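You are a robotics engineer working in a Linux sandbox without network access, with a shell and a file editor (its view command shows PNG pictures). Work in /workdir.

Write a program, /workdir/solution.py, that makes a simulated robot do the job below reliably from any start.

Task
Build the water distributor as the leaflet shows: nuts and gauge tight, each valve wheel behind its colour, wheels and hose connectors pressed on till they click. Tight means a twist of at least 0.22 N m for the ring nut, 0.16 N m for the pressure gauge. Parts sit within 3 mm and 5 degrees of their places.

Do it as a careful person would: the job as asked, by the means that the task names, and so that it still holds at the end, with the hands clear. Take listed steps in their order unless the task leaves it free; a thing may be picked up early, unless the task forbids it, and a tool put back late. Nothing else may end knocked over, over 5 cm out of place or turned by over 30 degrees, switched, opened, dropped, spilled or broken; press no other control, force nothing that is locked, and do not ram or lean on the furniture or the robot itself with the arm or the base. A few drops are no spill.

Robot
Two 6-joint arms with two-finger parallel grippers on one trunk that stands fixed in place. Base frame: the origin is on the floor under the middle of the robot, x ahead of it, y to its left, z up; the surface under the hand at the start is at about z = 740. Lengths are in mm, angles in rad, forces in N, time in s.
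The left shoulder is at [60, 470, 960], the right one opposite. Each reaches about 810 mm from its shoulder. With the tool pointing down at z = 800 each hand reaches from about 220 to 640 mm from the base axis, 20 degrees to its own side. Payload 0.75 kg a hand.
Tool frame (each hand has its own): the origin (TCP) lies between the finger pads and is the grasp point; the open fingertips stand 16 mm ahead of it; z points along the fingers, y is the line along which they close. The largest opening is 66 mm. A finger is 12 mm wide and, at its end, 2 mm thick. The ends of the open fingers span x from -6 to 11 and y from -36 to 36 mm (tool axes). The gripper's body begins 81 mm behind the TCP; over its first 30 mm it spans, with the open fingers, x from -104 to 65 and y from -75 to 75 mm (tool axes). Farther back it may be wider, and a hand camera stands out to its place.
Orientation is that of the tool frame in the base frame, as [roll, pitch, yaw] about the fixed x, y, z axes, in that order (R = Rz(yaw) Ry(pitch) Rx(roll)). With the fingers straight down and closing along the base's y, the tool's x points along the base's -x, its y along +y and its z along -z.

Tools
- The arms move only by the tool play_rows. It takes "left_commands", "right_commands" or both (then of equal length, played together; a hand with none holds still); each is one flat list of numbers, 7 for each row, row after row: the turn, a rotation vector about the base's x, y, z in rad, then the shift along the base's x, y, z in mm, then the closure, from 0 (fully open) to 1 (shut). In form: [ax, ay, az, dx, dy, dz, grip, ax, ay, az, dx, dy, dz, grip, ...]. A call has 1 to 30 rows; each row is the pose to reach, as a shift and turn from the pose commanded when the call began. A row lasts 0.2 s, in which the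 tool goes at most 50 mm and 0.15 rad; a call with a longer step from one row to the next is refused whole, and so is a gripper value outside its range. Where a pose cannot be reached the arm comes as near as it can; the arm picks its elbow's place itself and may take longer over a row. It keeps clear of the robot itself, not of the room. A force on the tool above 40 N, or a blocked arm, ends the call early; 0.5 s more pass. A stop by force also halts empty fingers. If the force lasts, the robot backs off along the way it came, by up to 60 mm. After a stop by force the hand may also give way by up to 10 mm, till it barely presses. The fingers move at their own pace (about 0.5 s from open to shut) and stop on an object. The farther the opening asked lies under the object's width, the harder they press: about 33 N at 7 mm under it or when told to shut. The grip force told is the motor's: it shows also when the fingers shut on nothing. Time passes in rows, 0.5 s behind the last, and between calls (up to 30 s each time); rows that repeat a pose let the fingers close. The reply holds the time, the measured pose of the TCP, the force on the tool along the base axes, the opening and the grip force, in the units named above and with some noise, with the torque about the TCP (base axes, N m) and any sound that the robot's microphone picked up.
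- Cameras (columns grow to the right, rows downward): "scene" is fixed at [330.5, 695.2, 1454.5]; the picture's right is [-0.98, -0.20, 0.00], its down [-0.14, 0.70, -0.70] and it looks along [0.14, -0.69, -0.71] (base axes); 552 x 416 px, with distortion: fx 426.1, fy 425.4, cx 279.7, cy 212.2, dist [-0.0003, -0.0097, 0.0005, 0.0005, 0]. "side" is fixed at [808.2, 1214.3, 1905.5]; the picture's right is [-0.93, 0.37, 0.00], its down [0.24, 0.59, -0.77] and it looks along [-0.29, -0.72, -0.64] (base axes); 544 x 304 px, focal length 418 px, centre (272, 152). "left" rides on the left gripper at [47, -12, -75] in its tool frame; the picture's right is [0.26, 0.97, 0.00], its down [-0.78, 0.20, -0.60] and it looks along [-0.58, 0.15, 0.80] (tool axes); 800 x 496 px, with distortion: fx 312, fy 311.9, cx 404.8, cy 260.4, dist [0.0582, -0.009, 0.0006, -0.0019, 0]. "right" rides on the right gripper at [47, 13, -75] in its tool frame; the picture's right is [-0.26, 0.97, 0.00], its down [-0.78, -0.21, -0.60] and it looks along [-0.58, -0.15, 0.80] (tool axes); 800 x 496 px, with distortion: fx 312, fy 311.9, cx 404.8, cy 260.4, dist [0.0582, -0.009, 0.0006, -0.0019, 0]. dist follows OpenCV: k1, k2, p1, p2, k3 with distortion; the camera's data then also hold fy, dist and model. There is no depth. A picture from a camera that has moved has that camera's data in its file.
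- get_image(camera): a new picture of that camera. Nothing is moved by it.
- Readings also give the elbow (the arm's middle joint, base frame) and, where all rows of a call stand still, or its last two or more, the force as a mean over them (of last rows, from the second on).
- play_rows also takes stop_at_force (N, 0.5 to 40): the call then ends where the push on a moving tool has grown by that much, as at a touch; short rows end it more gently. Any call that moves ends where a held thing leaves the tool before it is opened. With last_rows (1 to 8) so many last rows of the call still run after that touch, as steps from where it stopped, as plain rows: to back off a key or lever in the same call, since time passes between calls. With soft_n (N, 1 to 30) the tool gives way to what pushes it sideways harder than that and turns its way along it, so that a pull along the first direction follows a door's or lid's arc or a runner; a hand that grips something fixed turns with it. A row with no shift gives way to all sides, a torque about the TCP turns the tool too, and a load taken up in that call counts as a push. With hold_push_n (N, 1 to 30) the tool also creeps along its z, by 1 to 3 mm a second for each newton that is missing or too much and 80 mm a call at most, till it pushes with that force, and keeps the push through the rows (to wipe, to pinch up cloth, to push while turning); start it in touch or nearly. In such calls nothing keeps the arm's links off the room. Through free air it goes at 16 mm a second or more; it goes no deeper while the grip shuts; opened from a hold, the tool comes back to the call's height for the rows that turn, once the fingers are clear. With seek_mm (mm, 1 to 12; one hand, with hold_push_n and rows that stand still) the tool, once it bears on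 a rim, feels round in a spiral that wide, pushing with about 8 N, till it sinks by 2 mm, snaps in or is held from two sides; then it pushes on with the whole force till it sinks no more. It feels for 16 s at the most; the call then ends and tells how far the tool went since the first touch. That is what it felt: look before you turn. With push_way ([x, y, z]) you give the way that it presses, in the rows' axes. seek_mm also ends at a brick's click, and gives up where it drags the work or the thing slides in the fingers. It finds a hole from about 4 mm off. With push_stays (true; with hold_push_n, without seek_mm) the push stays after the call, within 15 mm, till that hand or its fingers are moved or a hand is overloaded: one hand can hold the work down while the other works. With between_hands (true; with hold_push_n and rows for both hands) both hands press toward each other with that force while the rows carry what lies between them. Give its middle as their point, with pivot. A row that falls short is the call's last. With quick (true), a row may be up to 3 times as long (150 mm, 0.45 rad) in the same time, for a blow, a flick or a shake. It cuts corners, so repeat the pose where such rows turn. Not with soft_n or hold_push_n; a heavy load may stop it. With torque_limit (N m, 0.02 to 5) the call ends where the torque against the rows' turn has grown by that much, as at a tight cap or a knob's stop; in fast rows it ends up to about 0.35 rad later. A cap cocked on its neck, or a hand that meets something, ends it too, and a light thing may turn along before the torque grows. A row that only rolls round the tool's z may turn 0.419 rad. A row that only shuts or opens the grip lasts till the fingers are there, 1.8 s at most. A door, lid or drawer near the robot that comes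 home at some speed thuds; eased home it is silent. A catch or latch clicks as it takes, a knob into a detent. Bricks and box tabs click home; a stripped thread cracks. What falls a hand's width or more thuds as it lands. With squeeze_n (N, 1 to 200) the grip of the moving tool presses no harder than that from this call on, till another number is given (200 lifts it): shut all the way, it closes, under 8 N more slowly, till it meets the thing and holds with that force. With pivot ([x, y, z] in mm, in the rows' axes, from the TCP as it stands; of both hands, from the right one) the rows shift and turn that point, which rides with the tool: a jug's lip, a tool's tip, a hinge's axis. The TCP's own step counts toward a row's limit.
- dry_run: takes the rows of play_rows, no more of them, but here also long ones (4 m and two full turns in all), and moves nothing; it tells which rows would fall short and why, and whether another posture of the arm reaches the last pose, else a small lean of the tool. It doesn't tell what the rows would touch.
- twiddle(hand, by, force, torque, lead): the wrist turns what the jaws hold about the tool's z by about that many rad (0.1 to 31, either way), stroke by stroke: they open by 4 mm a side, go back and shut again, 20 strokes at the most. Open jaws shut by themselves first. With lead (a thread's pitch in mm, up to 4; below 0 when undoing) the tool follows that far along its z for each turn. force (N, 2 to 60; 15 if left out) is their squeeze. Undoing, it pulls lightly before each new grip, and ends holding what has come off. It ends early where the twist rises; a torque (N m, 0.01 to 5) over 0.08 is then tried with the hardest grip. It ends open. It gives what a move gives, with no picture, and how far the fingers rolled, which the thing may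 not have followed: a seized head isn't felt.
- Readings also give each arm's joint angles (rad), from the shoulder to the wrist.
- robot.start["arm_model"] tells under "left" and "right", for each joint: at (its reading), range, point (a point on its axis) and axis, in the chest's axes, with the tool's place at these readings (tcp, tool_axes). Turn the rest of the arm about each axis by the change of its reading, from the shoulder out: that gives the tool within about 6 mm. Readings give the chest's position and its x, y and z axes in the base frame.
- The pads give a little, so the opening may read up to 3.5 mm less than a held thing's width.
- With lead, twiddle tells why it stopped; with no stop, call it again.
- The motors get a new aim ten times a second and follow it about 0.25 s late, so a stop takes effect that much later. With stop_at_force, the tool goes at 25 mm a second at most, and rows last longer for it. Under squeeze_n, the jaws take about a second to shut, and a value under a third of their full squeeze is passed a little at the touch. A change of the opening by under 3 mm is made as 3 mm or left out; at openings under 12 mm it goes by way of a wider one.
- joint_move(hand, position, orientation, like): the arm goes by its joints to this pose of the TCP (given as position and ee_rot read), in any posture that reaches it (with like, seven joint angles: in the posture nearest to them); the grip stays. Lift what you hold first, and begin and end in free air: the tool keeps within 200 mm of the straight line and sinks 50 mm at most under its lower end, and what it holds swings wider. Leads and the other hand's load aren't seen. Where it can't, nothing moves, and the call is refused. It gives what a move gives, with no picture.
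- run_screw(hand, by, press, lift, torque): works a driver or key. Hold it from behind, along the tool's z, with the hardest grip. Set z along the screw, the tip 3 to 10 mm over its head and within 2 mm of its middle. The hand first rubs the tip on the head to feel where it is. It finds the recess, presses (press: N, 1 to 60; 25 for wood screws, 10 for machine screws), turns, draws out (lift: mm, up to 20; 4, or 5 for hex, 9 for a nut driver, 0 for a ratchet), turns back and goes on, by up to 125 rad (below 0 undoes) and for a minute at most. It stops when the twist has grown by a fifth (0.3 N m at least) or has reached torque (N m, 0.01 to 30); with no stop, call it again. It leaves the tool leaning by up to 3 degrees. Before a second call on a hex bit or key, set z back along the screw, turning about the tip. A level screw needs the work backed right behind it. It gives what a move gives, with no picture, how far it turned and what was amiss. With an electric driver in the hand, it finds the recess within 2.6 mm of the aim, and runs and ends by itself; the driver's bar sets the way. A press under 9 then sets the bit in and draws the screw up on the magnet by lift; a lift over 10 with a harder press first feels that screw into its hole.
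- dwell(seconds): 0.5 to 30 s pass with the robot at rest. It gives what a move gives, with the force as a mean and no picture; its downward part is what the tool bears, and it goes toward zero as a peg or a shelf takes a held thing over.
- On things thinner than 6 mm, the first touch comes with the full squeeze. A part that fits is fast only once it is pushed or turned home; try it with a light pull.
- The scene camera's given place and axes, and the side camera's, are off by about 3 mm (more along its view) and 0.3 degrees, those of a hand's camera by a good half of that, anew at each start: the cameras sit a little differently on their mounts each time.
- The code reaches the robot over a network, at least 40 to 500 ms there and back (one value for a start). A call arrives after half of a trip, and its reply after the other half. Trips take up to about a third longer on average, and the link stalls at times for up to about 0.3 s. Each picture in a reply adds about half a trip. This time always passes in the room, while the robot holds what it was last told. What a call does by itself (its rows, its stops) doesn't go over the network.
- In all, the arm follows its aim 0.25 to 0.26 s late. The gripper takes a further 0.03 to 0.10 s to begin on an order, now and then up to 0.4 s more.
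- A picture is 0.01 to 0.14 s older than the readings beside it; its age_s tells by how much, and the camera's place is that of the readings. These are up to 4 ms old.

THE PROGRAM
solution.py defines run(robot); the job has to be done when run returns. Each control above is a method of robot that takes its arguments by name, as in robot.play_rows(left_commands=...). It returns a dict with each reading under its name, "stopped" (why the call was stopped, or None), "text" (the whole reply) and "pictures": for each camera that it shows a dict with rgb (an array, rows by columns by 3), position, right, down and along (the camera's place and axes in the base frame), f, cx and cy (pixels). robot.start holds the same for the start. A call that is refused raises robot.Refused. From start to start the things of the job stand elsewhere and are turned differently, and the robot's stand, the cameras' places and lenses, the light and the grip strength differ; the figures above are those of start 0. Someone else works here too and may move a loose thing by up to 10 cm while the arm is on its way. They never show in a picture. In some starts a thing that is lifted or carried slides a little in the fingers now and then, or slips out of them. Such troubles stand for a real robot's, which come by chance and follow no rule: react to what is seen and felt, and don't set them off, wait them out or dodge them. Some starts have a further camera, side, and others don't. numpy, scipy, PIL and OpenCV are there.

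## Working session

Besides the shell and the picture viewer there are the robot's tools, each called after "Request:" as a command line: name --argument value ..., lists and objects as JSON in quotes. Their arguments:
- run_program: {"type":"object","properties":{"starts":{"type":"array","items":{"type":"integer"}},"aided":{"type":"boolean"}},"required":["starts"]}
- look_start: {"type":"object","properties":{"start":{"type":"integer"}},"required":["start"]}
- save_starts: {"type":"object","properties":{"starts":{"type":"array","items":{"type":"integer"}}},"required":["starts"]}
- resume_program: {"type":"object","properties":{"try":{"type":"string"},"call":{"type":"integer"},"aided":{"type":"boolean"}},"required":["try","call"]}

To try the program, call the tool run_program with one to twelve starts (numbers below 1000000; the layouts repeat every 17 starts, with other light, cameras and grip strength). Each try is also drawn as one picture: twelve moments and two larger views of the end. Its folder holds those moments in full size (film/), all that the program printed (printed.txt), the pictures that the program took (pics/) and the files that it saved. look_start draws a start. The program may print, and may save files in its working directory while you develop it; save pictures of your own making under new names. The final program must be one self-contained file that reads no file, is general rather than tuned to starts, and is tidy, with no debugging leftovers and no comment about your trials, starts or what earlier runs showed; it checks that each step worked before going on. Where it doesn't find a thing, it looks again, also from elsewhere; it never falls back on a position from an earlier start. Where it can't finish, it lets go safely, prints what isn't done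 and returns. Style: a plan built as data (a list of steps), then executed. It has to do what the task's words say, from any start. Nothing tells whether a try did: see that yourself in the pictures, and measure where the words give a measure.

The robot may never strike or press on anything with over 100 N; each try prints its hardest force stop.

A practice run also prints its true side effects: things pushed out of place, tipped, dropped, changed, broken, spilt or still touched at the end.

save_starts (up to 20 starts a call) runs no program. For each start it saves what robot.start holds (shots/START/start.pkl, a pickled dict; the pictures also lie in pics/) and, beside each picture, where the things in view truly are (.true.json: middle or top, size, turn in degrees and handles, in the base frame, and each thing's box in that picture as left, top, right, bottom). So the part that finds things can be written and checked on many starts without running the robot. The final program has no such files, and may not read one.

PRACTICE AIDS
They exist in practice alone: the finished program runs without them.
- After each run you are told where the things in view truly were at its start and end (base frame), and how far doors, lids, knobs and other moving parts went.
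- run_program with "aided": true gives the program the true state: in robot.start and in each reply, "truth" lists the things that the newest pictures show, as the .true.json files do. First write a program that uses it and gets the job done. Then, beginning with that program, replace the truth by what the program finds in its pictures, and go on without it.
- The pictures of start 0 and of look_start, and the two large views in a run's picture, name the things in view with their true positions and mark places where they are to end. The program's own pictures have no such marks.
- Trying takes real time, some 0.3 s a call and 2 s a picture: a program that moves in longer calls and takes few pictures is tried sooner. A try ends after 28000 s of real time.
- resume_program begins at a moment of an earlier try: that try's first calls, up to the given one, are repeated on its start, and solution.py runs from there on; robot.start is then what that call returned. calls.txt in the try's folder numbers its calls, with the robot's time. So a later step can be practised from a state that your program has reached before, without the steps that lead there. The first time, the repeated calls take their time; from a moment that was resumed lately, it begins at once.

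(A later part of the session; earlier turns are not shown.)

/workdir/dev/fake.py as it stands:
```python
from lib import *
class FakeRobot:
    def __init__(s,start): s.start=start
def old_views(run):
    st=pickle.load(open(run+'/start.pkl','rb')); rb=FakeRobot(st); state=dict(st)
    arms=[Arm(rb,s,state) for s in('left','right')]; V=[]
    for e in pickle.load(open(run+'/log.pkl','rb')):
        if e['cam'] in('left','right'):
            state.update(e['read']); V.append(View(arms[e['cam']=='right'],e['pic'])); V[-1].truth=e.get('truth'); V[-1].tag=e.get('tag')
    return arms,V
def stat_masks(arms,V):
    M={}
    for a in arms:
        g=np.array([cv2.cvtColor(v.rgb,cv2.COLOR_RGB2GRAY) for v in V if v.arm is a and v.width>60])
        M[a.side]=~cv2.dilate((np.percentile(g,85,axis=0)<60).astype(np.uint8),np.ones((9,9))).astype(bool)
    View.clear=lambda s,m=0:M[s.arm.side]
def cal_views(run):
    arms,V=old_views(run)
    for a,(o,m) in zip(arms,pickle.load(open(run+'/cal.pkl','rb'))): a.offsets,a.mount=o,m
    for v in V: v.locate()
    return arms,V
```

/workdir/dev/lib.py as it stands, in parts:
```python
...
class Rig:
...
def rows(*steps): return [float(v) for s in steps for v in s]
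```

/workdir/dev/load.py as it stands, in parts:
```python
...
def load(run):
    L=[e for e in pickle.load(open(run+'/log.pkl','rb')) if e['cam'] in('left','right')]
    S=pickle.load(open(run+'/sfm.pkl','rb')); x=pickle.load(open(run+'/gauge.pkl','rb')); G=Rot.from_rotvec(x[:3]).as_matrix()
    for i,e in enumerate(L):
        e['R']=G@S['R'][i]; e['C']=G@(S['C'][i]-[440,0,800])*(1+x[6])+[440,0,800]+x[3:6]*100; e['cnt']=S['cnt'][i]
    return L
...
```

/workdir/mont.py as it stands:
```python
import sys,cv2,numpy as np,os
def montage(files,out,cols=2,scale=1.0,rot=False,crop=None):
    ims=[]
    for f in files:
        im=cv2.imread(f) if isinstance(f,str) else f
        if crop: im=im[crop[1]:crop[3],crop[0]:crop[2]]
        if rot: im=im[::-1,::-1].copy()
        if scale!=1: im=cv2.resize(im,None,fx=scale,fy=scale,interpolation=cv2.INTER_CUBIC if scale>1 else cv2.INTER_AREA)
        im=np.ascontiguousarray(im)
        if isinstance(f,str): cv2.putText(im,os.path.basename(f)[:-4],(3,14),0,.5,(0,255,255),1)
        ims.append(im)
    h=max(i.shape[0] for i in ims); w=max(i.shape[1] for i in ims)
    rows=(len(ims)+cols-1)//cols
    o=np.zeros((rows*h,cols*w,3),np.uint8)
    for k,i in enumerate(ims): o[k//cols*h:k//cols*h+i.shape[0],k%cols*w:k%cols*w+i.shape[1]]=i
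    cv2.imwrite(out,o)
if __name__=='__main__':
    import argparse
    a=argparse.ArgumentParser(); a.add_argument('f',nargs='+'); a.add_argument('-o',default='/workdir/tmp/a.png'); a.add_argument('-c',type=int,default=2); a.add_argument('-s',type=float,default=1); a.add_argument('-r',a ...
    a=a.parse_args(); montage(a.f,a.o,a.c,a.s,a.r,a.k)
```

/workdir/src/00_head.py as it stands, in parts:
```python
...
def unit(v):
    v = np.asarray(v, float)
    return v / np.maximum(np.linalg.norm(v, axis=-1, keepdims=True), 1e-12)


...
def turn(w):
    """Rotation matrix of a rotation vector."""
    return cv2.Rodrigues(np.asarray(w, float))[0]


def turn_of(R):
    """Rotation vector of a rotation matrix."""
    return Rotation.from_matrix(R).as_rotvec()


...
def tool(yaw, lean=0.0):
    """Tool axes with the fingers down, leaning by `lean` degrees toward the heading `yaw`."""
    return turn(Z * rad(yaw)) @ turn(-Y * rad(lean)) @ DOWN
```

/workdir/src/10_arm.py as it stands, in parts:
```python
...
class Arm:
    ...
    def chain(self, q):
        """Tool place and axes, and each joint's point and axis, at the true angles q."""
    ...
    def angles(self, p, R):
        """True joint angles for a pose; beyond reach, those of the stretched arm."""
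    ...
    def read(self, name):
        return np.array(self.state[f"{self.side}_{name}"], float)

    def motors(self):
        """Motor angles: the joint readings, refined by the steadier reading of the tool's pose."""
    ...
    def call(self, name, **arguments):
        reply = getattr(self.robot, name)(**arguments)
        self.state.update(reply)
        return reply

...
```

Request:
run_program --starts '[5]' --aided true

```text
start 5: the program ran to its end; ended at 218 s after 77 calls; force stops 0; side effects: none; picture: runs/013_start5/film.png
truly, at the start (base frame, mm): water distributor middle [444.0, 48.0, 767.0], turned -91.0 degrees; valve insert middle [429.0, 484.0, 761.0], turned 47.0 degrees; valve insert middle [567.0, 24.0, 761.0], turned 123.0 degrees; valve insert middle [265.0, 235.0, 761.0], turned 138.0 degrees; valve insert middle [427.0, 263.0, 761.0], turned 41.0 degrees; ring nut middle [313.0, 19.0, 747.0], turned 46.0 degrees; ring nut middle [296.0, -45.0, 747.0], turned -83.0 degrees; ring nut middle [399.0, -173.0, 747.0], turned -109.0 degrees; ring nut middle [305.0, -141.0, 747.0], turned -57.0 degrees; pressure gauge middle [298.0, 315.0, 755.0], turned -59.0 degrees; red valve wheel middle [500.0, 386.0, 749.0], turned -59.0 degrees; blue valve wheel middle [373.0, 304.0, 749.0], turned 6.0 degrees; yellow valve wheel middle [519.0, 287.0, 749.0], turned -117.0 degrees; white valve wheel middle [309.0, 389.0, 749.0], turned -74.0 degrees; hose connector middle [550.0, -69.0, 762.0], turned -85.0 degrees; hose connector middle [361.0, -295.0, 762.0], turned -74.0 degrees
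truly, at the end (base frame, mm): water distributor middle [444.0, 48.0, 767.0], turned -91.0 degrees; valve insert middle [429.0, 484.0, 761.0], turned 47.0 degrees; valve insert middle [567.0, 24.0, 761.0], turned 123.0 degrees; valve insert middle [265.0, 235.0, 761.0], turned 138.0 degrees; valve insert middle [560.0, 97.0, 751.0], turned -118.0 degrees; ring nut middle [580.0, 187.0, 747.0], turned -91.0 degrees; ring nut middle [399.0, -173.0, 747.0], turned -109.0 degrees; ring nut middle [305.0, -141.0, 747.0], turned -57.0 degrees; pressure gauge middle [298.0, 315.0, 755.0], turned -59.0 degrees; red valve wheel middle [500.0, 386.0, 749.0], turned -59.0 degrees; blue valve wheel middle [373.0, 304.0, 749.0], turned 6.0 degrees; yellow valve wheel middle [519.0, 287.0, 749.0], turned -117.0 degrees; white valve wheel middle [309.0, 389.0, 749.0], turned -74.0 degrees; hose connector middle [550.0, -69.0, 762.0], turned -85.0 degrees; hose connector middle [361.0, -295.0, 762.0], turned -74.0 degrees; hose connector middle [599.0, -158.0, 762.0], turned -92.0 degrees
```

```bash
cd /workdir && R=$(ls -d runs/* | tail -1); cat $R/out.txt | cut -c1-400; python mont.py -r -c 5 -s 1.3 -k 260 100 540 380 $(ls $R/pics/*.png | tail -n +5)
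```

```text
above [-1.08 -0.78 50.19]
down [0.8  0.05 0.93]
settled [-0.11 -0.41  0.33]
grip left [427.26 262.81 778.47] F [-4.   2.4  0.4] T [-0.07 -0.04  0.05] w 12.7 32.8 
over [ 2.51 -1.27 -3.19]
settled [-0.51 -0.37 -0.49] [482.23 116.73 835.43]
41.9
seek 61.7 left [489.57 109.67 830.83] F [-4.8  2.5  8.6] T [0.11 0.18 0.06] w 12.7 33.3 the left tool went since the first touch: [1.6, -1.6, -1.4]
dwell left [489.71 109.65 830.9 ] F [-4.4  3.4  7.8] T [0.14 0.2  0.1 ] w 12.7 33.2 
ease left [489.49 109.84 830.93] F [-4.6  2.3  3.3] T [-0.06 -0.02  0.06] w 12.7 33.0 
open left [489.89 113.01 828.17] F [-6.5  3.2  1.3] T [-0.04 -0.07  0.06] w 39.7 0.2 
above [ 1.17  5.96 37.8 ]
down [ 0.56  6.82 -2.69]
settled [-0.91 -3.63 -1.85]
grip left [313.75  14.03 758.45] F [-2.   2.9  0.4] T [-0.03 -0.03 -0.06] w 34.7 32.6 
over [ 2.81 -5.93 -2.44]
settled [ 1.22 -4.76 -2.47] [481.23 115.23 846.43]
seek 141.7 left [480.31 111.13 841.97] F [-3.5  5.2  8.1] T [-0.07 -0.15  0.04] w 34.1 31.4 the left tool went since the first touch: [-5.2, 3.0, -1.2]
dwell left [480.18 111.05 841.88] F [-3.4  4.1  8.8] T [-0.05 -0.16  0.04] w 34.1 30.8 
seek 162.2 left [480.24 109.05 841.26] F [0.3 0.2 8.7] T [ 0.03 -0.04  0.03] w 34.1 30.6 the left tool went since the first touch: [0.2, -2.0, -0.5]
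dwell left [480.25 109.14 841.26] F [0.6 0.4 9. ] T [ 0.06 -0.04  0.05] w 34.1 30.4 
twiddle left [485.68 107.09 820.14] F [-6.7  5.3  0.6] T [0.02 0.01 0.01] w 0.0 19.0 fingers rolled: 2.967 | strokes: 2 | stopped: the grip shut on nothing
twiddle left [485.68 107.09 820.14] F [-6.   5.3  2.2] T [ 0.03 -0.03 -0.01] w 0.0 19.3 fingers rolled: 0.0 | strokes: 0 | stopped: the jaws are shut, and hold nothing
```

View /workdir/tmp/a.png

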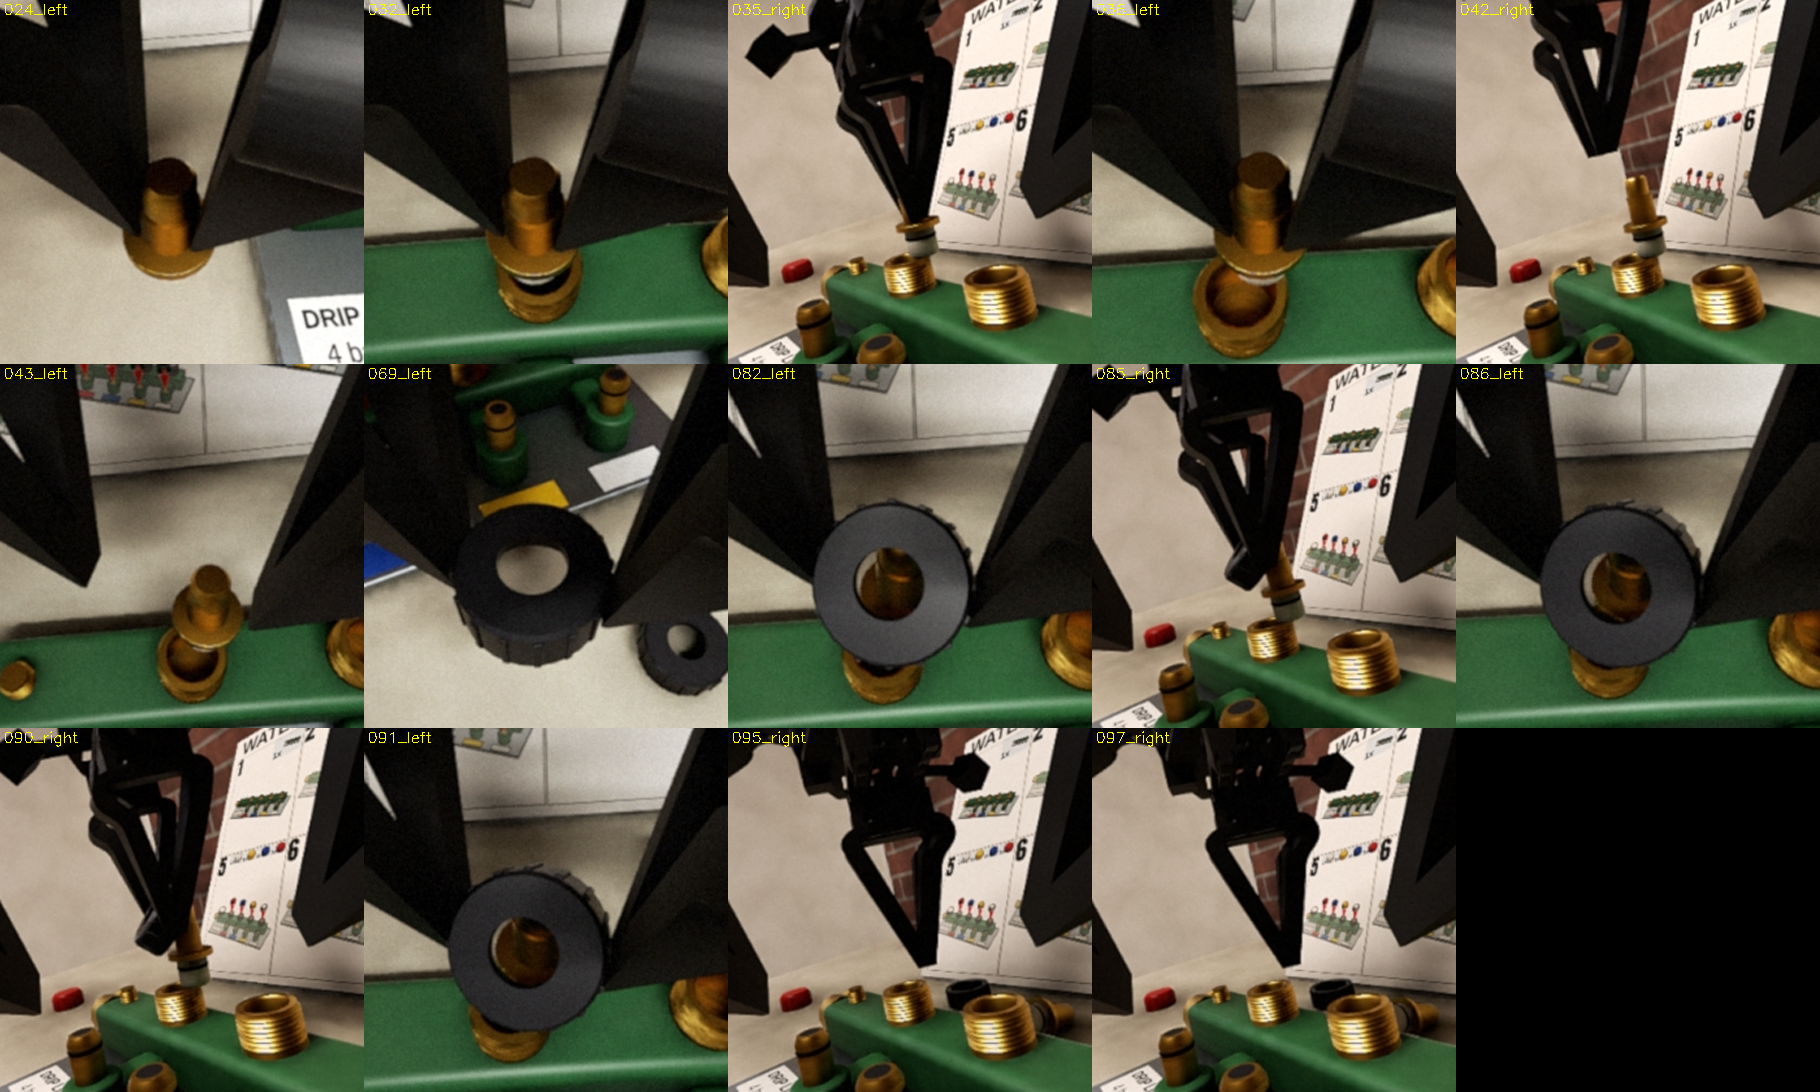

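```bash
cd /workdir && cat > solution.py <<'EOF'
import sys; sys.path.insert(0,'/workdir/dev')
from lib import *
def run(robot):
    G=Rig(robot); log=[]
    for A,sg in zip(G.arms,(1,-1)):
        aim=A.motors()
        def go(qs,rest=2,tag='',c=1.0):
            nonlocal aim
            p0,R0=A.chain(aim)[:2]; rr=[]
            for q in qs+qs[-1:]*rest:
                p,Rr=A.chain(q)[:2]; rr.append([*turn_of(Rr@R0.T),*(p-p0),c])
            r=A.call('play_rows',**{A.side+'_commands':rows(*rr)}); aim=qs[-1]; q=A.motors()
            log.append((A.side,tag,aim,q,A.read('ft_force'),A.read('ft_torque')))
            if r['stopped']: print('STOP',tag,r['stopped'])
            return q
        def to(q,tag='move'):
            n=int(np.abs(q-aim).max()/rad(3))+2
            return go([aim+(q-aim)*i/n for i in range(1,n+1)],tag=tag)
        e=rad([1.6,-3,2,1.5,2,2])
        for p,Tl in (([330,sg*300,900],tool(0)),([330,sg*470,900],tool(0)),([430,sg*300,880],tool(0)),([480,sg*140,880],tool(0)),([500,sg*-10,880],tool(-sg*45,35))):
            b=A.angles(np.array(p,float),Tl); to(b)
            for k in range(3):
                for s in (1,-1): go([b+s*e]*3+[b+s*e*.6,b+s*e*.3,b],tag='slack%d %d'%(s,p[0]+p[1]))
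        to(A.angles(np.array([400,sg*350,900.]),tool(0)))
        to(A.angles(np.array([520,sg*600,900.]),tool(0)))
        q=to(A.angles(np.array([520,sg*600,750.]),tool(0)),'touch')
        p,Rr,P,Ax=A.chain(q); J=np.cross(Ax,p+16*Rr[:,2]-P)/1000; K=np.array([100,265,227,30,37,10.])
        for F in ([0,0,-10],[0,0,-20],[0,0,-28],[5,0,-28],[-5,0,-28],[0,5,-28],[0,-5,-28],[0,0,-28],[0,0,-10]):
            go([q+J@F/K+rad([0,.6,.2,0,0,0])],3,'press %s'%F)
        to(A.angles(np.array([400,sg*550,900.]),tool(0)))
    pickle.dump(log,open('id.pkl','wb'))
EOF
cat > tmp/t7.py <<'EOF'
import sys; sys.path.insert(0,'/workdir/dev')
from fake import *
for run in sys.argv[1:]:
  st=pickle.load(open(run+'/start.pkl','rb')); L=pickle.load(open(run+'/id.pkl','rb')); print(run,open(run+'/out.txt').read())
  for side in('left','right'):
    A=Arm(FakeRobot(st),side,dict(st)); l=[x for x in L if x[0]==side]
    S=[x for x in l if x[1].startswith('slack')]
    for i in range(0,len(S),6):
        d=np.degrees([x[3]-x[2] for x in S[i:i+6]]); p,R,P,Ax=A.chain(S[i][3])
        print(side,'wrist r %.0f tcp r %.0f'%(np.hypot(*(P[3]-P[0])[:2]),np.hypot(*(p-P[0])[:2])),'slack',np.abs(d[0::2].mean(0)-d[1::2].mean(0))/2,'sag',d.mean(0))
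    for x in l:
        if x[1][:5] in('press','touch'):
            p,R,P,Ax=A.chain(x[3]); tau=np.cross(Ax,p-P)@x[4]/1000+Ax@x[5]
            print('  %-20s'%x[1],p,'F',x[4],'T',x[5],'aim-q',np.degrees(x[2]-x[3]),'tau',-tau)
EOF
```

```text
(no output)
```

Request:
run_program --starts '[5,14]' --aided true

```text
start 5: the program ran to its end; ended at 261 s after 96 calls; force stops 0; side effects: none; picture: runs/014_start5/film.png
truly, at the start (base frame, mm): water distributor middle [444.0, 48.0, 767.0], turned -91.0 degrees; valve insert middle [429.0, 484.0, 761.0], turned 47.0 degrees; valve insert middle [567.0, 24.0, 761.0], turned 123.0 degrees; valve insert middle [265.0, 235.0, 761.0], turned 138.0 degrees; valve insert middle [427.0, 263.0, 761.0], turned 41.0 degrees; ring nut middle [313.0, 19.0, 747.0], turned 46.0 degrees; ring nut middle [296.0, -45.0, 747.0], turned -83.0 degrees; ring nut middle [399.0, -173.0, 747.0], turned -109.0 degrees; ring nut middle [305.0, -141.0, 747.0], turned -57.0 degrees; pressure gauge middle [298.0, 315.0, 755.0], turned -59.0 degrees; red valve wheel middle [500.0, 386.0, 749.0], turned -59.0 degrees; blue valve wheel middle [373.0, 304.0, 749.0], turned 6.0 degrees; yellow valve wheel middle [519.0, 287.0, 749.0], turned -117.0 degrees; white valve wheel middle [309.0, 389.0, 749.0], turned -74.0 degrees; hose connector middle [550.0, -69.0, 762.0], turned -85.0 degrees; hose connector middle [361.0, -295.0, 762.0], turned -74.0 degrees
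truly, at the end (base frame, mm): water distributor middle [444.0, 48.0, 767.0], turned -91.0 degrees; valve insert middle [429.0, 484.0, 761.0], turned 47.0 degrees; valve insert middle [567.0, 24.0, 761.0], turned 123.0 degrees; valve insert middle [265.0, 235.0, 761.0], turned 138.0 degrees; valve insert middle [427.0, 263.0, 761.0], turned 41.0 degrees; ring nut middle [313.0, 19.0, 747.0], turned 46.0 degrees; ring nut middle [296.0, -45.0, 747.0], turned -83.0 degrees; ring nut middle [399.0, -173.0, 747.0], turned -109.0 degrees; ring nut middle [305.0, -141.0, 747.0], turned -57.0 degrees; pressure gauge middle [298.0, 315.0, 755.0], turned -59.0 degrees; red valve wheel middle [500.0, 386.0, 749.0], turned -59.0 degrees; blue valve wheel middle [373.0, 304.0, 749.0], turned 6.0 degrees; yellow valve wheel middle [519.0, 287.0, 749.0], turned -117.0 degrees; white valve wheel middle [309.0, 389.0, 749.0], turned -74.0 degrees; hose connector middle [550.0, -69.0, 762.0], turned -85.0 degrees; hose connector middle [361.0, -295.0, 762.0], turned -74.0 degrees

start 14: the program ran to its end; ended at 236 s after 96 calls; force stops 0; side effects: none; picture: runs/014_start14/film.png
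truly, at the start (base frame, mm): water distributor middle [445.0, -40.0, 767.0], turned -93.0 degrees; valve insert middle [287.0, 305.0, 761.0], turned -157.0 degrees; valve insert middle [588.0, 139.0, 761.0], turned 153.0 degrees; valve insert middle [277.0, 63.0, 761.0], turned 13.0 degrees; valve insert middle [267.0, 0.0, 761.0], turned 44.0 degrees; ring nut middle [284.0, -77.0, 747.0], turned 29.0 degrees; ring nut middle [334.0, -155.0, 747.0], turned -77.0 degrees; ring nut middle [328.0, -224.0, 747.0], turned -90.0 degrees; ring nut middle [329.0, -279.0, 747.0], turned -99.0 degrees; pressure gauge middle [317.0, 227.0, 755.0], turned 155.0 degrees; red valve wheel middle [552.0, 198.0, 749.0], turned -77.0 degrees; blue valve wheel middle [422.0, 203.0, 749.0], turned -104.0 degrees; yellow valve wheel middle [593.0, 77.0, 749.0], turned -85.0 degrees; white valve wheel middle [478.0, 291.0, 749.0], turned -125.0 degrees; hose connector middle [394.0, -260.0, 762.0], turned -84.0 degrees; hose connector middle [362.0, -375.0, 756.0], turned -101.0 degrees
truly, at the end (base frame, mm): water distributor middle [445.0, -40.0, 767.0], turned -93.0 degrees; valve insert middle [287.0, 305.0, 761.0], turned -157.0 degrees; valve insert middle [588.0, 139.0, 761.0], turned 153.0 degrees; valve insert middle [277.0, 63.0, 761.0], turned 13.0 degrees; valve insert middle [267.0, 0.0, 761.0], turned 44.0 degrees; ring nut middle [284.0, -77.0, 747.0], turned 29.0 degrees; ring nut middle [334.0, -155.0, 747.0], turned -77.0 degrees; ring nut middle [328.0, -224.0, 747.0], turned -90.0 degrees; ring nut middle [329.0, -279.0, 747.0], turned -99.0 degrees; pressure gauge middle [317.0, 227.0, 755.0], turned 155.0 degrees; red valve wheel middle [552.0, 198.0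, 749.0], turned -77.0 degrees; blue valve wheel middle [422.0, 203.0, 749.0], turned -104.0 degrees; yellow valve wheel middle [593.0, 77.0, 749.0], turned -85.0 degrees; white valve wheel middle [478.0, 291.0, 749.0], turned -125.0 degrees; hose connector middle [394.0, -260.0, 762.0], turned -84.0 degrees; hose connector middle [362.0, -375.0, 756.0], turned -101.0 degrees
```

```bash
cd /workdir && python tmp/t7.py $(ls -d runs/* | tail -2)
```

```text
runs/014_start14 
left wrist r 312 tcp r 312 slack [0.42 0.47 0.53 0.06 0.09 0.39] sag [-0.4  -0.88  0.42  0.82  0.43 -0.75]
left wrist r 265 tcp r 263 slack [0.26 0.41 0.5  0.28 0.04 0.18] sag [-0.96 -1.05  0.01  1.39  1.48 -1.61]
left wrist r 402 tcp r 401 slack [0.35 0.71 0.54 0.19 0.18 0.28] sag [-0.42 -0.47  0.73  0.91  0.03 -0.8 ]
left wrist r 531 tcp r 530 slack [0.29 0.68 0.41 0.09 0.01 0.36] sag [-0.2  -0.21  1.69  0.57 -0.91 -0.26]
left wrist r 533 tcp r 644 slack [0.35 0.89 0.64 0.09 0.05 0.53] sag [-0.47  0.61  0.53  2.38  0.34 -2.28]
  touch                [516.61 596.8  755.49] F [2.2 0.  1.7] T [0.01 0.1  0.07] aim-q [ 0.33  1.17 -1.06 -1.8  -0.35  1.51] tau [-0.21  1.14  1.12 -0.12  0.33 -0.07]
  press [0, 0, -10]    [503.32 589.72 745.38] F [1.6 0.5 2.1] T [ 0.03 -0.01  0.04] aim-q [ 0.1   1.3  -1.17 -1.51 -0.08  1.19] tau [ 0.07  1.34  1.14 -0.03  0.34 -0.04]
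  press [0, 0, -20]    [495.2  588.49 734.29] F [ 1.1 -1.   2.5] T [ 0.12 -0.04 -0.02] aim-q [ 0.32  1.13 -1.04 -1.84 -0.21  1.6 ] tau [-0.59  1.37  0.89 -0.13  0.18  0.02]
  press [0, 0, -28]    [487.5  586.89 725.4 ] F [-2.4 -0.4  2. ] T [ 0.07 -0.06 -0.06] aim-q [ 0.31  1.03 -1.08 -1.63 -0.38  1.6 ] tau [ 0.05  0.4  -0.53  0.13 -0.44  0.06]
  press [5, 0, -28]    [494.23 587.59 725.49] F [-2.5 -0.1  1.2] T [0.   0.06 0.03] aim-q [ 0.66  0.85 -1.52 -1.66 -0.24  1.41] tau [ 0.28 -0.09 -0.81  0.09 -0.55 -0.03]
  press [-5, 0, -28]   [479.93 585.98 723.68] F [ 0.9 -0.8  0.9] T [ 0.04 -0.06 -0.01] aim-q [-0.01  1.09 -0.88 -1.69 -0.15  1.38] tau [-0.45  0.61  0.5  -0.15  0.16  0.01]
  press [0, 5, -28]    [483.99 598.   722.92] F [-1.6 -0.6  1.6] T [-0.08  0.    0.02] aim-q [ 0.02  0.76 -1.4  -1.76 -0.3   1.35] tau [-0.03  0.28 -0.42 -0.08 -0.4  -0.01]
  press [0, -5, -28]   [484.18 575.49 722.12] F [-1.8  0.1  0.5] T [ 0.04 -0.07  0.08] aim-q [ 0.81  0.88 -1.53 -1.5  -0.24  1.6 ] tau [ 0.31 -0.11 -0.53  0.06 -0.26 -0.08]
  press [0, 0, -28]    [482.73 586.21 722.68] F [-3.7 -1.9  1.7] T [-0.04  0.06  0.07] aim-q [ 0.41  0.84 -1.5  -1.65 -0.66  1.58] tau [-0.3  -0.29 -1.43 -0.17 -0.92 -0.07]
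  press [0, 0, -10]    [492.71 588.61 729.38] F [-0.8 -0.7 -3.6] T [ 0.05 -0.04 -0.02] aim-q [ 0.42 -0.68 -1.31 -1.71 -0.63  1.58] tau [-0.23 -1.79 -1.05  0.   -0.08  0.02]
right wrist r 315 tcp r 316 slack [0.32 0.37 0.34 0.05 0.11 0.27] sag [ 0.08 -0.45  0.32 -0.38  0.06  0.2 ]
right wrist r 266 tcp r 266 slack [0.32 0.32 0.33 0.09 0.22 0.38] sag [-0.22 -0.61  0.22  0.54  0.24 -0.64]
right wrist r 402 tcp r 402 slack [0.31 0.6  0.37 0.11 0.22 0.21] sag [-0.   -0.19  0.78 -0.19 -0.46  0.02]
right wrist r 531 tcp r 530 slack [0.2  0.85 0.42 0.2  0.11 0.39] sag [ 0.12  0.22  1.03 -0.41 -0.65  0.14]
right wrist r 533 tcp r 645 slack [0.32 0.85 0.36 0.05 0.12 0.28] sag [-0.24  0.57  1.32  0.82 -0.88 -0.89]
  touch                [ 522.12 -599.    756.4 ] F [-1.7 -0.6 10.2] T [ 0.04  0.25 -0.05] aim-q [ 0.08  0.72  0.1  -0.81 -0.43  0.41] tau [ 0.55  4.34  1.58  0.14 -0.53 -0.05]
  press [0, 0, -10]    [ 522.04 -599.13  756.4 ] F [ 0.4 -0.6 16.9] T [-0.08  0.09  0.05] aim-q [ 0.12  1.65  0.78 -0.37  0.03  0.37] tau [0.18 8.15 4.13 0.14 0.07 0.05]
  press [0, 0, -20]    [ 521.98 -599.12  756.43] F [ 6.2 -2.6 24.8] T [-0.02  0.3   0.04] aim-q [ 0.22  2.86  1.02 -0.71  0.55  0.66] tau [ 0.36 12.97  8.16  0.13  1.11  0.04]
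  press [0, 0, -28]    [ 521.93 -599.23  756.41] F [ 6.3 -1.3 29.4] T [0.02 0.25 0.09] aim-q [ 0.26  3.71  1.44 -0.82  0.64  0.76] tau [-0.3  15.16  9.18 -0.09  1.11  0.09]
  press [5, 0, -28]    [ 522.13 -599.3   756.11] F [-1.2 -2.  35. ] T [0.08 0.51 0.11] aim-q [ 0.63  3.51  0.8  -0.36 -0.66  0.71] tau [ 0.97 16.16  7.52  0.36 -0.51  0.1 ]
  press [-5, 0, -28]   [ 521.74 -599.11  756.6 ] F [16.  -3.3 29.7] T [-0.09 -0.02 -0.04] aim-q [-0.1   4.06  1.73 -1.34  2.44  0.79] tau [-0.5  17.6  13.38 -0.3   3.38 -0.04]
  press [0, 5, -28]    [ 521.83 -599.4   756.61] F [ 4.5 -7.4 28.6] T [-0.2   0.06  0.1 ] aim-q [1.8  3.88 1.4  0.12 1.32 0.95] tau [ 2.74 15.02  9.24  0.97  1.39  0.1 ]
  press [0, -5, -28]   [ 521.94 -598.92  756.32] F [ 7.1  4.  28.6] T [ 0.15  0.21 -0.11] aim-q [-1.2   3.73  1.1  -2.04  0.45  0.8 ] tau [-2.65 14.64  8.73 -1.11  0.98 -0.12]
  press [0, 0, -28]    [ 521.94 -599.11  756.42] F [ 2.4 -1.9 32.4] T [-0.13  0.04  0.14] aim-q [ 0.14  3.81  1.24 -0.5   0.92  0.81] tau [ 0.43 16.11  8.75  0.29  0.67  0.14]
  press [0, 0, -10]    [ 521.93 -599.03  756.48] F [ 1.9 -2.4 14.5] T [0.01 0.17 0.04] aim-q [ 0.21  1.79  0.49 -0.65  0.39  0.79] tau [0.82 7.29 4.22 0.28 0.37 0.04]
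runs/014_start5 
left wrist r 314 tcp r 314 slack [0.32 0.55 0.43 0.15 0.17 0.22] sag [ 0.07 -0.63  0.23 -0.2   0.42  0.1 ]
left wrist r 265 tcp r 266 slack [0.34 0.35 0.33 0.01 0.11 0.27] sag [-0.33 -0.85  0.06  0.58  0.63 -0.66]
left wrist r 403 tcp r 402 slack [0.3  0.56 0.31 0.13 0.25 0.23] sag [-0.02 -0.25  0.53 -0.02 -0.07  0.06]
left wrist r 531 tcp r 530 slack [0.3  0.88 0.48 0.1  0.   0.29] sag [ 0.12  0.18  0.93 -0.34 -0.51  0.26]
left wrist r 534 tcp r 646 slack [0.27 0.9  0.53 0.09 0.04 0.22] sag [-0.28  0.54  1.02  1.11 -0.62 -1.14]
  touch                [519.78 597.81 756.14] F [ 0.1 -0.3  5.1] T [-0.02  0.09  0.04] aim-q [ 0.11  1.05 -0.66 -1.09 -0.05  0.71] tau [-0.11  2.34  1.11 -0.08 -0.08 -0.04]
  press [0, 0, -10]    [519.57 597.88 755.92] F [ 7.6  2.7 13.4] T [0.   0.15 0.04] aim-q [ 0.24  1.89  0.19 -0.76  0.87  0.58] tau [ 0.31  7.89  6.14  0.01  1.51 -0.04]
  press [0, 0, -20]    [519.44 598.09 755.74] F [ 5.1  3.2 19.9] T [0.   0.02 0.02] aim-q [ 0.33  3.    0.57 -1.02  1.19  0.56] tau [ 0.84 10.65  6.92  0.14  1.22 -0.02]
  press [0, 0, -28]    [519.38 597.99 755.69] F [ 7.6  3.7 23.3] T [0.   0.01 0.11] aim-q [ 0.34  3.82  1.04 -1.11  1.18  0.7 ] tau [ 0.84 12.8   8.71  0.02  1.74 -0.11]
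  press [5, 0, -28]    [519.62 598.11 755.43] F [ 2.   3.5 31.3] T [-0.14  0.51  0.08] aim-q [ 0.76  3.63  0.41 -0.82 -0.11  0.9 ] tau [ 1.43 15.    7.96  0.23  0.2  -0.1 ]
  press [-5, 0, -28]   [519.2  598.01 755.8 ] F [16.4  2.9 22.5] T [-0.07 -0.34  0.13] aim-q [ 0.02  4.12  1.42 -1.69  2.89  0.91] tau [-0.64 14.41 12.06 -0.64  3.68 -0.12]
  press [0, 5, -28]    [519.3  598.11 755.8 ] F [ 9.  -2.  23.4] T [-0.21  0.15  0.21] aim-q [-1.    3.83  0.78 -2.5   0.86  0.9 ] tau [-1.86 12.61  8.45 -1.05  1.48 -0.22]
  press [0, -5, -28]   [519.24 597.9  755.72] F [ 9.2  8.4 22.7] T [ 0.07  0.03 -0.07] aim-q [ 1.9   3.95  1.04 -0.39  1.8   1.15] tau [ 2.61 13.1   9.7   0.74  2.34  0.07]
  press [0, 0, -28]    [519.21 598.11 755.7 ] F [ 8.7  3.4 24.6] T [-0.18  0.17  0.01] aim-q [ 0.51  3.88  0.91 -1.6   1.33  0.89] tau [ 0.46 13.41  9.2  -0.15  1.74 -0.02]
  press [0, 0, -10]    [519.12 597.82 756.2 ] F [ 3.6  2.1 10.6] T [-0.02 -0.17  0.02] aim-q [ 0.36  2.08 -0.13 -1.14  1.15  0.69] tau [ 0.52  6.03  4.23  0.03  1.01 -0.02]
right wrist r 313 tcp r 313 slack [0.35 0.44 0.38 0.05 0.12 0.5 ] sag [-0.25 -1.08  0.51  0.79  0.46 -0.69]
right wrist r 265 tcp r 264 slack [0.27 0.32 0.31 0.14 0.14 0.29] sag [-0.8  -1.09  0.06  1.51  1.34 -1.5 ]
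right wrist r 403 tcp r 403 slack [0.25 0.59 0.36 0.12 0.11 0.21] sag [-0.3  -0.51  0.68  0.99  0.17 -0.9 ]
right wrist r 530 tcp r 529 slack [0.22 0.84 0.45 0.13 0.04 0.17] sag [-0.21 -0.2   1.47  0.58 -0.69 -0.32]
right wrist r 534 tcp r 645 slack [0.21 0.86 0.39 0.2  0.13 0.18] sag [-0.39  0.48  0.74  2.43  0.24 -2.38]
  touch                [ 517.27 -597.4   755.63] F [0.2 0.6 1.6] T [-0.06  0.11 -0.07] aim-q [ 0.32  1.02 -0.72 -1.63 -0.62  1.37] tau [-0.23  0.68  0.29 -0.08 -0.08 -0.07]
  press [0, 0, -10]    [ 504.48 -590.58  745.72] F [0.3 0.3 1.8] T [-0.07 -0.09 -0.07] aim-q [ 0.2   1.13 -0.77 -1.75 -0.55  1.53] tau [-0.1   0.98  0.57 -0.09  0.13 -0.07]
  press [0, 0, -20]    [ 497.31 -588.89  735.29] F [ 0.2 -0.1  1.7] T [ 0.02  0.05 -0.05] aim-q [ 0.21  0.99 -0.5  -1.71 -0.76  1.52] tau [ 0.07  0.77  0.38 -0.04 -0.03 -0.05]
  press [0, 0, -28]    [ 490.09 -587.18  727.21] F [0.9 0.2 1.6] T [ 0.07  0.03 -0.04] aim-q [ 0.22  1.13 -0.79 -1.65 -0.58  1.53] tau [-0.15  0.85  0.59 -0.15  0.08 -0.04]
  press [5, 0, -28]    [ 494.86 -588.06  726.42] F [-5.   1.4  1.7] T [0.02 0.07 0.06] aim-q [ 0.6   0.84 -1.27 -1.48 -0.76  1.54] tau [-0.08 -0.52 -1.85  0.07 -1.13  0.06]
  press [-5, 0, -28]   [ 480.41 -588.11  724.  ] F [1.4 0.6 2.4] T [ 0.03 -0.03 -0.03] aim-q [ 0.21  0.94 -0.52 -1.71 -0.66  1.51] tau [-0.39  1.34  0.94 -0.22  0.18 -0.02]
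  press [0, 5, -28]    [ 487.82 -575.52  723.39] F [ 2.3 -0.2  0.8] T [0.01 0.07 0.06] aim-q [ 0.72  0.76 -0.91 -1.66 -0.6   1.51] tau [-0.22  0.82  1.01 -0.05  0.35  0.05]
  press [0, -5, -28]   [ 483.71 -602.4   722.53] F [ 0.6  0.2 -0.4] T [ 0.01  0.03 -0.06] aim-q [ 0.58  0.59 -1.16 -1.91 -0.55  1.53] tau [-0.1  -0.09  0.1  -0.1   0.08 -0.06]
  press [0, 0, -28]    [ 485.12 -589.99  723.3 ] F [-2.1 -0.1  1.2] T [-0.04 -0.06  0.04] aim-q [ 0.72  0.71 -1.02 -1.56 -0.78  1.54] tau [ 0.25  0.13 -0.52  0.16 -0.35  0.04]
  press [0, 0, -10]    [ 493.24 -591.73  731.71] F [-0.6  0.  -3.9] T [-0.03 -0.04  0.08] aim-q [ 0.68 -0.38 -1.33 -1.57 -0.76  1.49] tau [-0.01 -1.84 -0.97  0.12  0.    0.08]
```

```bash
cd /workdir && cat > tmp/t8.py <<'EOF'
import sys; sys.path.insert(0,'/workdir/dev')
from fake import *
from scipy.optimize import least_squares
D=[]
for run in ('runs/014_start5','runs/014_start14'):
  st=pickle.load(open(run+'/start.pkl','rb')); L=pickle.load(open(run+'/id.pkl','rb'))
  for side in('left','right'):
    A=Arm(FakeRobot(st),side,dict(st)); q0=A.motors(); print(run,side,A.read('position'),np.degrees(turn_of(A.chain(q0)[1]@DOWN.T)),np.degrees(q0))
    D.append((A,q0,[x for x in L if x[0]==side and x[1].startswith('slack')]))
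def sag(A,q,k):
    p,R,P,Ax=A.chain(q); out=unit((P[3]-P[0])*[1,1,0]); re,rw,rt=(P[2]-P[0])@out,(P[3]-P[0])@out,(p-P[0])@out
    return rad([0,k[0]*re+k[1]*rw+k[2]*(rt-rw),k[3]*(rw-re)+k[4]*(rt-rw),0,k[5]*(rt-rw),0])/1000
def res(x):
    o=[]
    for i,(A,q0,S) in enumerate(D):
        off=x[6+6*i:12+6*i]
        for j in range(0,len(S),6):
            q=np.mean([s[3] for s in S[j:j+6]],0); p,R=A.chain(S[j][2])[:2]
            true=A.angles(p+off[:3],turn(rad(off[3:]))@R)
            o.append(np.degrees(q-true-sag(A,q,x)))
    return np.ravel(o)
r=least_squares(res,np.zeros(30)); print(r.x[:6]); print(r.x[6:].reshape(-1,6)); print(r.fun.reshape(-1,6).std(0))
for A,q0,S in D: print(np.degrees(sag(A,q0,r.x)),np.degrees(sag(A,S[20][3],r.x)),np.degrees(sag(A,S[26][3],r.x)))
EOF
python tmp/t8.py
```

```text
runs/014_start5 left [451.4 298.7 980.7] [ 0.5   1.2  -0.11] [23.62 15.3  84.92  0.02 81.08 23.51]
runs/014_start5 right [ 338.2  -99.4 1037.7] [-0.94  0.84  0.43] [53.06 22.22 63.53  0.1  95.49 52.64]
runs/014_start14 left [ 279.6   75.1 1049.3] [ 1.2   0.75 -0.22] [60.89 19.87 64.94  0.07 96.6  60.68]
runs/014_start14 right [ 416.8 -323.5 1009.9] [-0.37  1.06  0.1 ] [22.29  6.39 91.66  0.06 83.08 22.18]
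[ 4.37 -0.07  3.86 -0.06 -2.51  3.7 ]
[[-2.16  0.61  3.51 -0.2  -0.26 -0.49]
 [-4.26  0.49  4.48  0.81  0.3   0.8 ]
 [-3.86 -0.05  4.22 -0.79  0.3  -0.72]
 [-1.92 -0.96  2.08  0.13 -0.37  0.46]]
[0.15 0.1  0.23 0.39 0.31 0.45]
[ 0.    0.55 -0.01  0.   -0.02  0.  ] [ 0.    1.   -0.01  0.   -0.    0.  ] [ 0.    1.49 -0.3   0.    0.42  0.  ]
[ 0.    0.68 -0.01  0.   -0.02  0.  ] [ 0.    1.   -0.02  0.   -0.    0.  ] [ 0.    1.48 -0.29  0.    0.41  0.  ]
[ 0.    0.64 -0.    0.   -0.02  0.  ] [ 0.    1.   -0.01  0.   -0.    0.  ] [ 0.    1.48 -0.29  0.    0.41  0.  ]
[ 0.    0.36 -0.01  0.   -0.01  0.  ] [ 0.    1.   -0.01  0.   -0.    0.  ] [ 0.    1.49 -0.3   0.    0.42  0.  ]
```

```bash
cd /workdir && python - <<'EOF'
s=open('tmp/t8.py').read()
s=s.replace("true=A.angles(p+off[:3],turn(rad(off[3:]))@R)","true=A.angles(p+off[:3],DOWN@A.chain(q0)[1].T@R)")
s+="\nprint(r.fun.reshape(-1,6))"
exec(s)
EOF
```

```text
runs/014_start5 left [451.4 298.7 980.7] [ 0.5   1.2  -0.11] [23.62 15.3  84.92  0.02 81.08 23.51]
runs/014_start5 right [ 338.2  -99.4 1037.7] [-0.94  0.84  0.43] [53.06 22.22 63.53  0.1  95.49 52.64]
runs/014_start14 left [ 279.6   75.1 1049.3] [ 1.2   0.75 -0.22] [60.89 19.87 64.94  0.07 96.6  60.68]
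runs/014_start14 right [ 416.8 -323.5 1009.9] [-0.37  1.06  0.1 ] [22.29  6.39 91.66  0.06 83.08 22.18]
[ 6.44 -2.1   3.52  5.73 -3.83  3.1 ]
[[  6.5    0.65   7.13  14.34  15.75 -13.06]
 [  6.9   -2.46   8.47 -26.07 -20.28 -22.32]
 [  5.96   0.6    8.31  22.6   15.05   9.21]
 [  5.7   -0.93   4.76  64.37  44.97 118.08]]
[0.24 0.16 0.34 0.7  0.41 0.71]
[ 0.   -0.04  1.71  0.   -0.01  0.  ] [ 0.    0.42  1.67  0.   -0.    0.  ] [0.   0.88 1.19 0.   0.35 0.  ]
[ 0.    0.09  1.73  0.   -0.01  0.  ] [ 0.    0.42  1.67  0.   -0.    0.  ] [0.   0.87 1.21 0.   0.34 0.  ]
[ 0.    0.04  1.73  0.   -0.02  0.  ] [ 0.    0.42  1.67  0.   -0.    0.  ] [0.   0.88 1.21 0.   0.34 0.  ]
[ 0.   -0.24  1.72  0.   -0.01  0.  ] [ 0.    0.42  1.67  0.   -0.    0.  ] [0.   0.88 1.2  0.   0.35 0.  ]
[[ 0.65  0.26 -0.42  0.04  0.27  0.44]
 [ 0.18  0.02 -0.21 -0.03  0.25  0.06]
 [ 0.42  0.13 -0.14  0.03 -0.05  0.36]
 [ 0.47  0.04  0.11  0.01 -0.39  0.43]
 [ 0.09 -0.15  0.37  1.65 -0.54 -1.05]
 [ 0.99 -0.   -0.07  0.36 -0.03  0.35]
 [ 0.39 -0.37  0.25  0.38  0.27 -0.14]
 [ 0.66 -0.03  0.16  0.4  -0.22 -0.09]
 [ 0.54 -0.1   0.49  0.34 -0.67  0.05]
 [ 0.24  0.16 -0.35  2.26  0.47 -2.1 ]
 [ 0.64  0.19 -0.18  0.08  0.04  0.47]
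 [ 0.04 -0.24  0.06 -0.04  0.36 -0.07]
 [ 0.39  0.02  0.15 -0.   -0.29  0.22]
 [ 0.42 -0.14  0.73  0.06 -0.78  0.26]
 [ 0.07  0.19 -0.45  1.76  0.71 -1.69]
 [ 0.61  0.22 -0.59 -0.1   0.19  0.48]
 [ 0.25  0.04 -0.34  0.08  0.23 -0.02]
 [ 0.4   0.01 -0.12 -0.08 -0.22  0.26]
 [ 0.44 -0.01 -0.08 -0.05 -0.33  0.28]
 [ 0.09 -0.21  0.45  1.36 -0.67 -0.84]]
```

```bash
cd /workdir && python - <<'EOF'
s=open('tmp/t8.py').read()
s=s.replace("true=A.angles(p+off[:3],turn(rad(off[3:]))@R)","true=A.angles(p+off[:3],R@A.chain(q0)[1].T@DOWN)")
s+="\nprint(r.fun.reshape(-1,6))"
exec(s)
EOF
```

```text
runs/014_start5 left [451.4 298.7 980.7] [ 0.5   1.2  -0.11] [23.62 15.3  84.92  0.02 81.08 23.51]
runs/014_start5 right [ 338.2  -99.4 1037.7] [-0.94  0.84  0.43] [53.06 22.22 63.53  0.1  95.49 52.64]
runs/014_start14 left [ 279.6   75.1 1049.3] [ 1.2   0.75 -0.22] [60.89 19.87 64.94  0.07 96.6  60.68]
runs/014_start14 right [ 416.8 -323.5 1009.9] [-0.37  1.06  0.1 ] [22.29  6.39 91.66  0.06 83.08 22.18]
[ 1.97  1.48  2.03  2.2  -2.21  3.17]
[[  2.18   0.1    8.5   10.05  19.91  -6.54]
 [  1.92  -1.96   9.57  14.16  -2.09   7.83]
 [  0.85   0.33   9.3   23.74   3.66  18.06]
 [  1.61  -0.54   6.17 -12.81  72.7   55.19]]
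[0.11 0.09 0.15 0.17 0.12 0.16]
[ 0.    0.9   0.66  0.   -0.01  0.  ] [ 0.    1.25  0.64  0.   -0.    0.  ] [0.   1.51 0.38 0.   0.36 0.  ]
[ 0.    1.01  0.67  0.   -0.01  0.  ] [ 0.    1.25  0.64  0.   -0.    0.  ] [0.   1.5  0.38 0.   0.35 0.  ]
[ 0.    0.97  0.67  0.   -0.02  0.  ] [ 0.    1.25  0.64  0.   -0.    0.  ] [0.   1.51 0.38 0.   0.35 0.  ]
[ 0.    0.75  0.66  0.   -0.01  0.  ] [ 0.    1.25  0.64  0.   -0.    0.  ] [0.   1.51 0.38 0.   0.36 0.  ]
[[ 0.15  0.11 -0.09  0.05  0.13 -0.06]
 [ 0.07  0.07 -0.01 -0.03 -0.   -0.06]
 [ 0.1   0.06 -0.05  0.03  0.05  0.04]
 [ 0.14  0.01 -0.04  0.02 -0.01  0.09]
 [ 0.07 -0.08  0.17  0.07 -0.15 -0.13]
 [ 0.45 -0.07  0.1   0.37 -0.09 -0.2 ]
 [ 0.31 -0.24  0.3   0.38  0.09 -0.23]
 [ 0.31 -0.02  0.06  0.4  -0.01 -0.44]
 [ 0.17 -0.02  0.07  0.35 -0.14 -0.32]
 [ 0.24  0.12 -0.23  0.36  0.24 -0.63]
 [ 0.12  0.15 -0.07  0.09  0.01 -0.06]
 [ 0.01 -0.09  0.07 -0.04  0.2  -0.11]
 [ 0.06  0.06 -0.01  0.   -0.05 -0.11]
 [ 0.06 -0.    0.2   0.07 -0.19 -0.1 ]
 [ 0.06  0.08 -0.15 -0.05  0.14 -0.13]
 [ 0.16  0.07 -0.24 -0.09  0.05  0.03]
 [ 0.17  0.05 -0.1   0.08 -0.03 -0.1 ]
 [ 0.11 -0.08 -0.   -0.07 -0.14 -0.03]
 [ 0.13 -0.06 -0.19 -0.04  0.03 -0.03]
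 [ 0.05 -0.13  0.21  0.05 -0.22 -0.14]]
```

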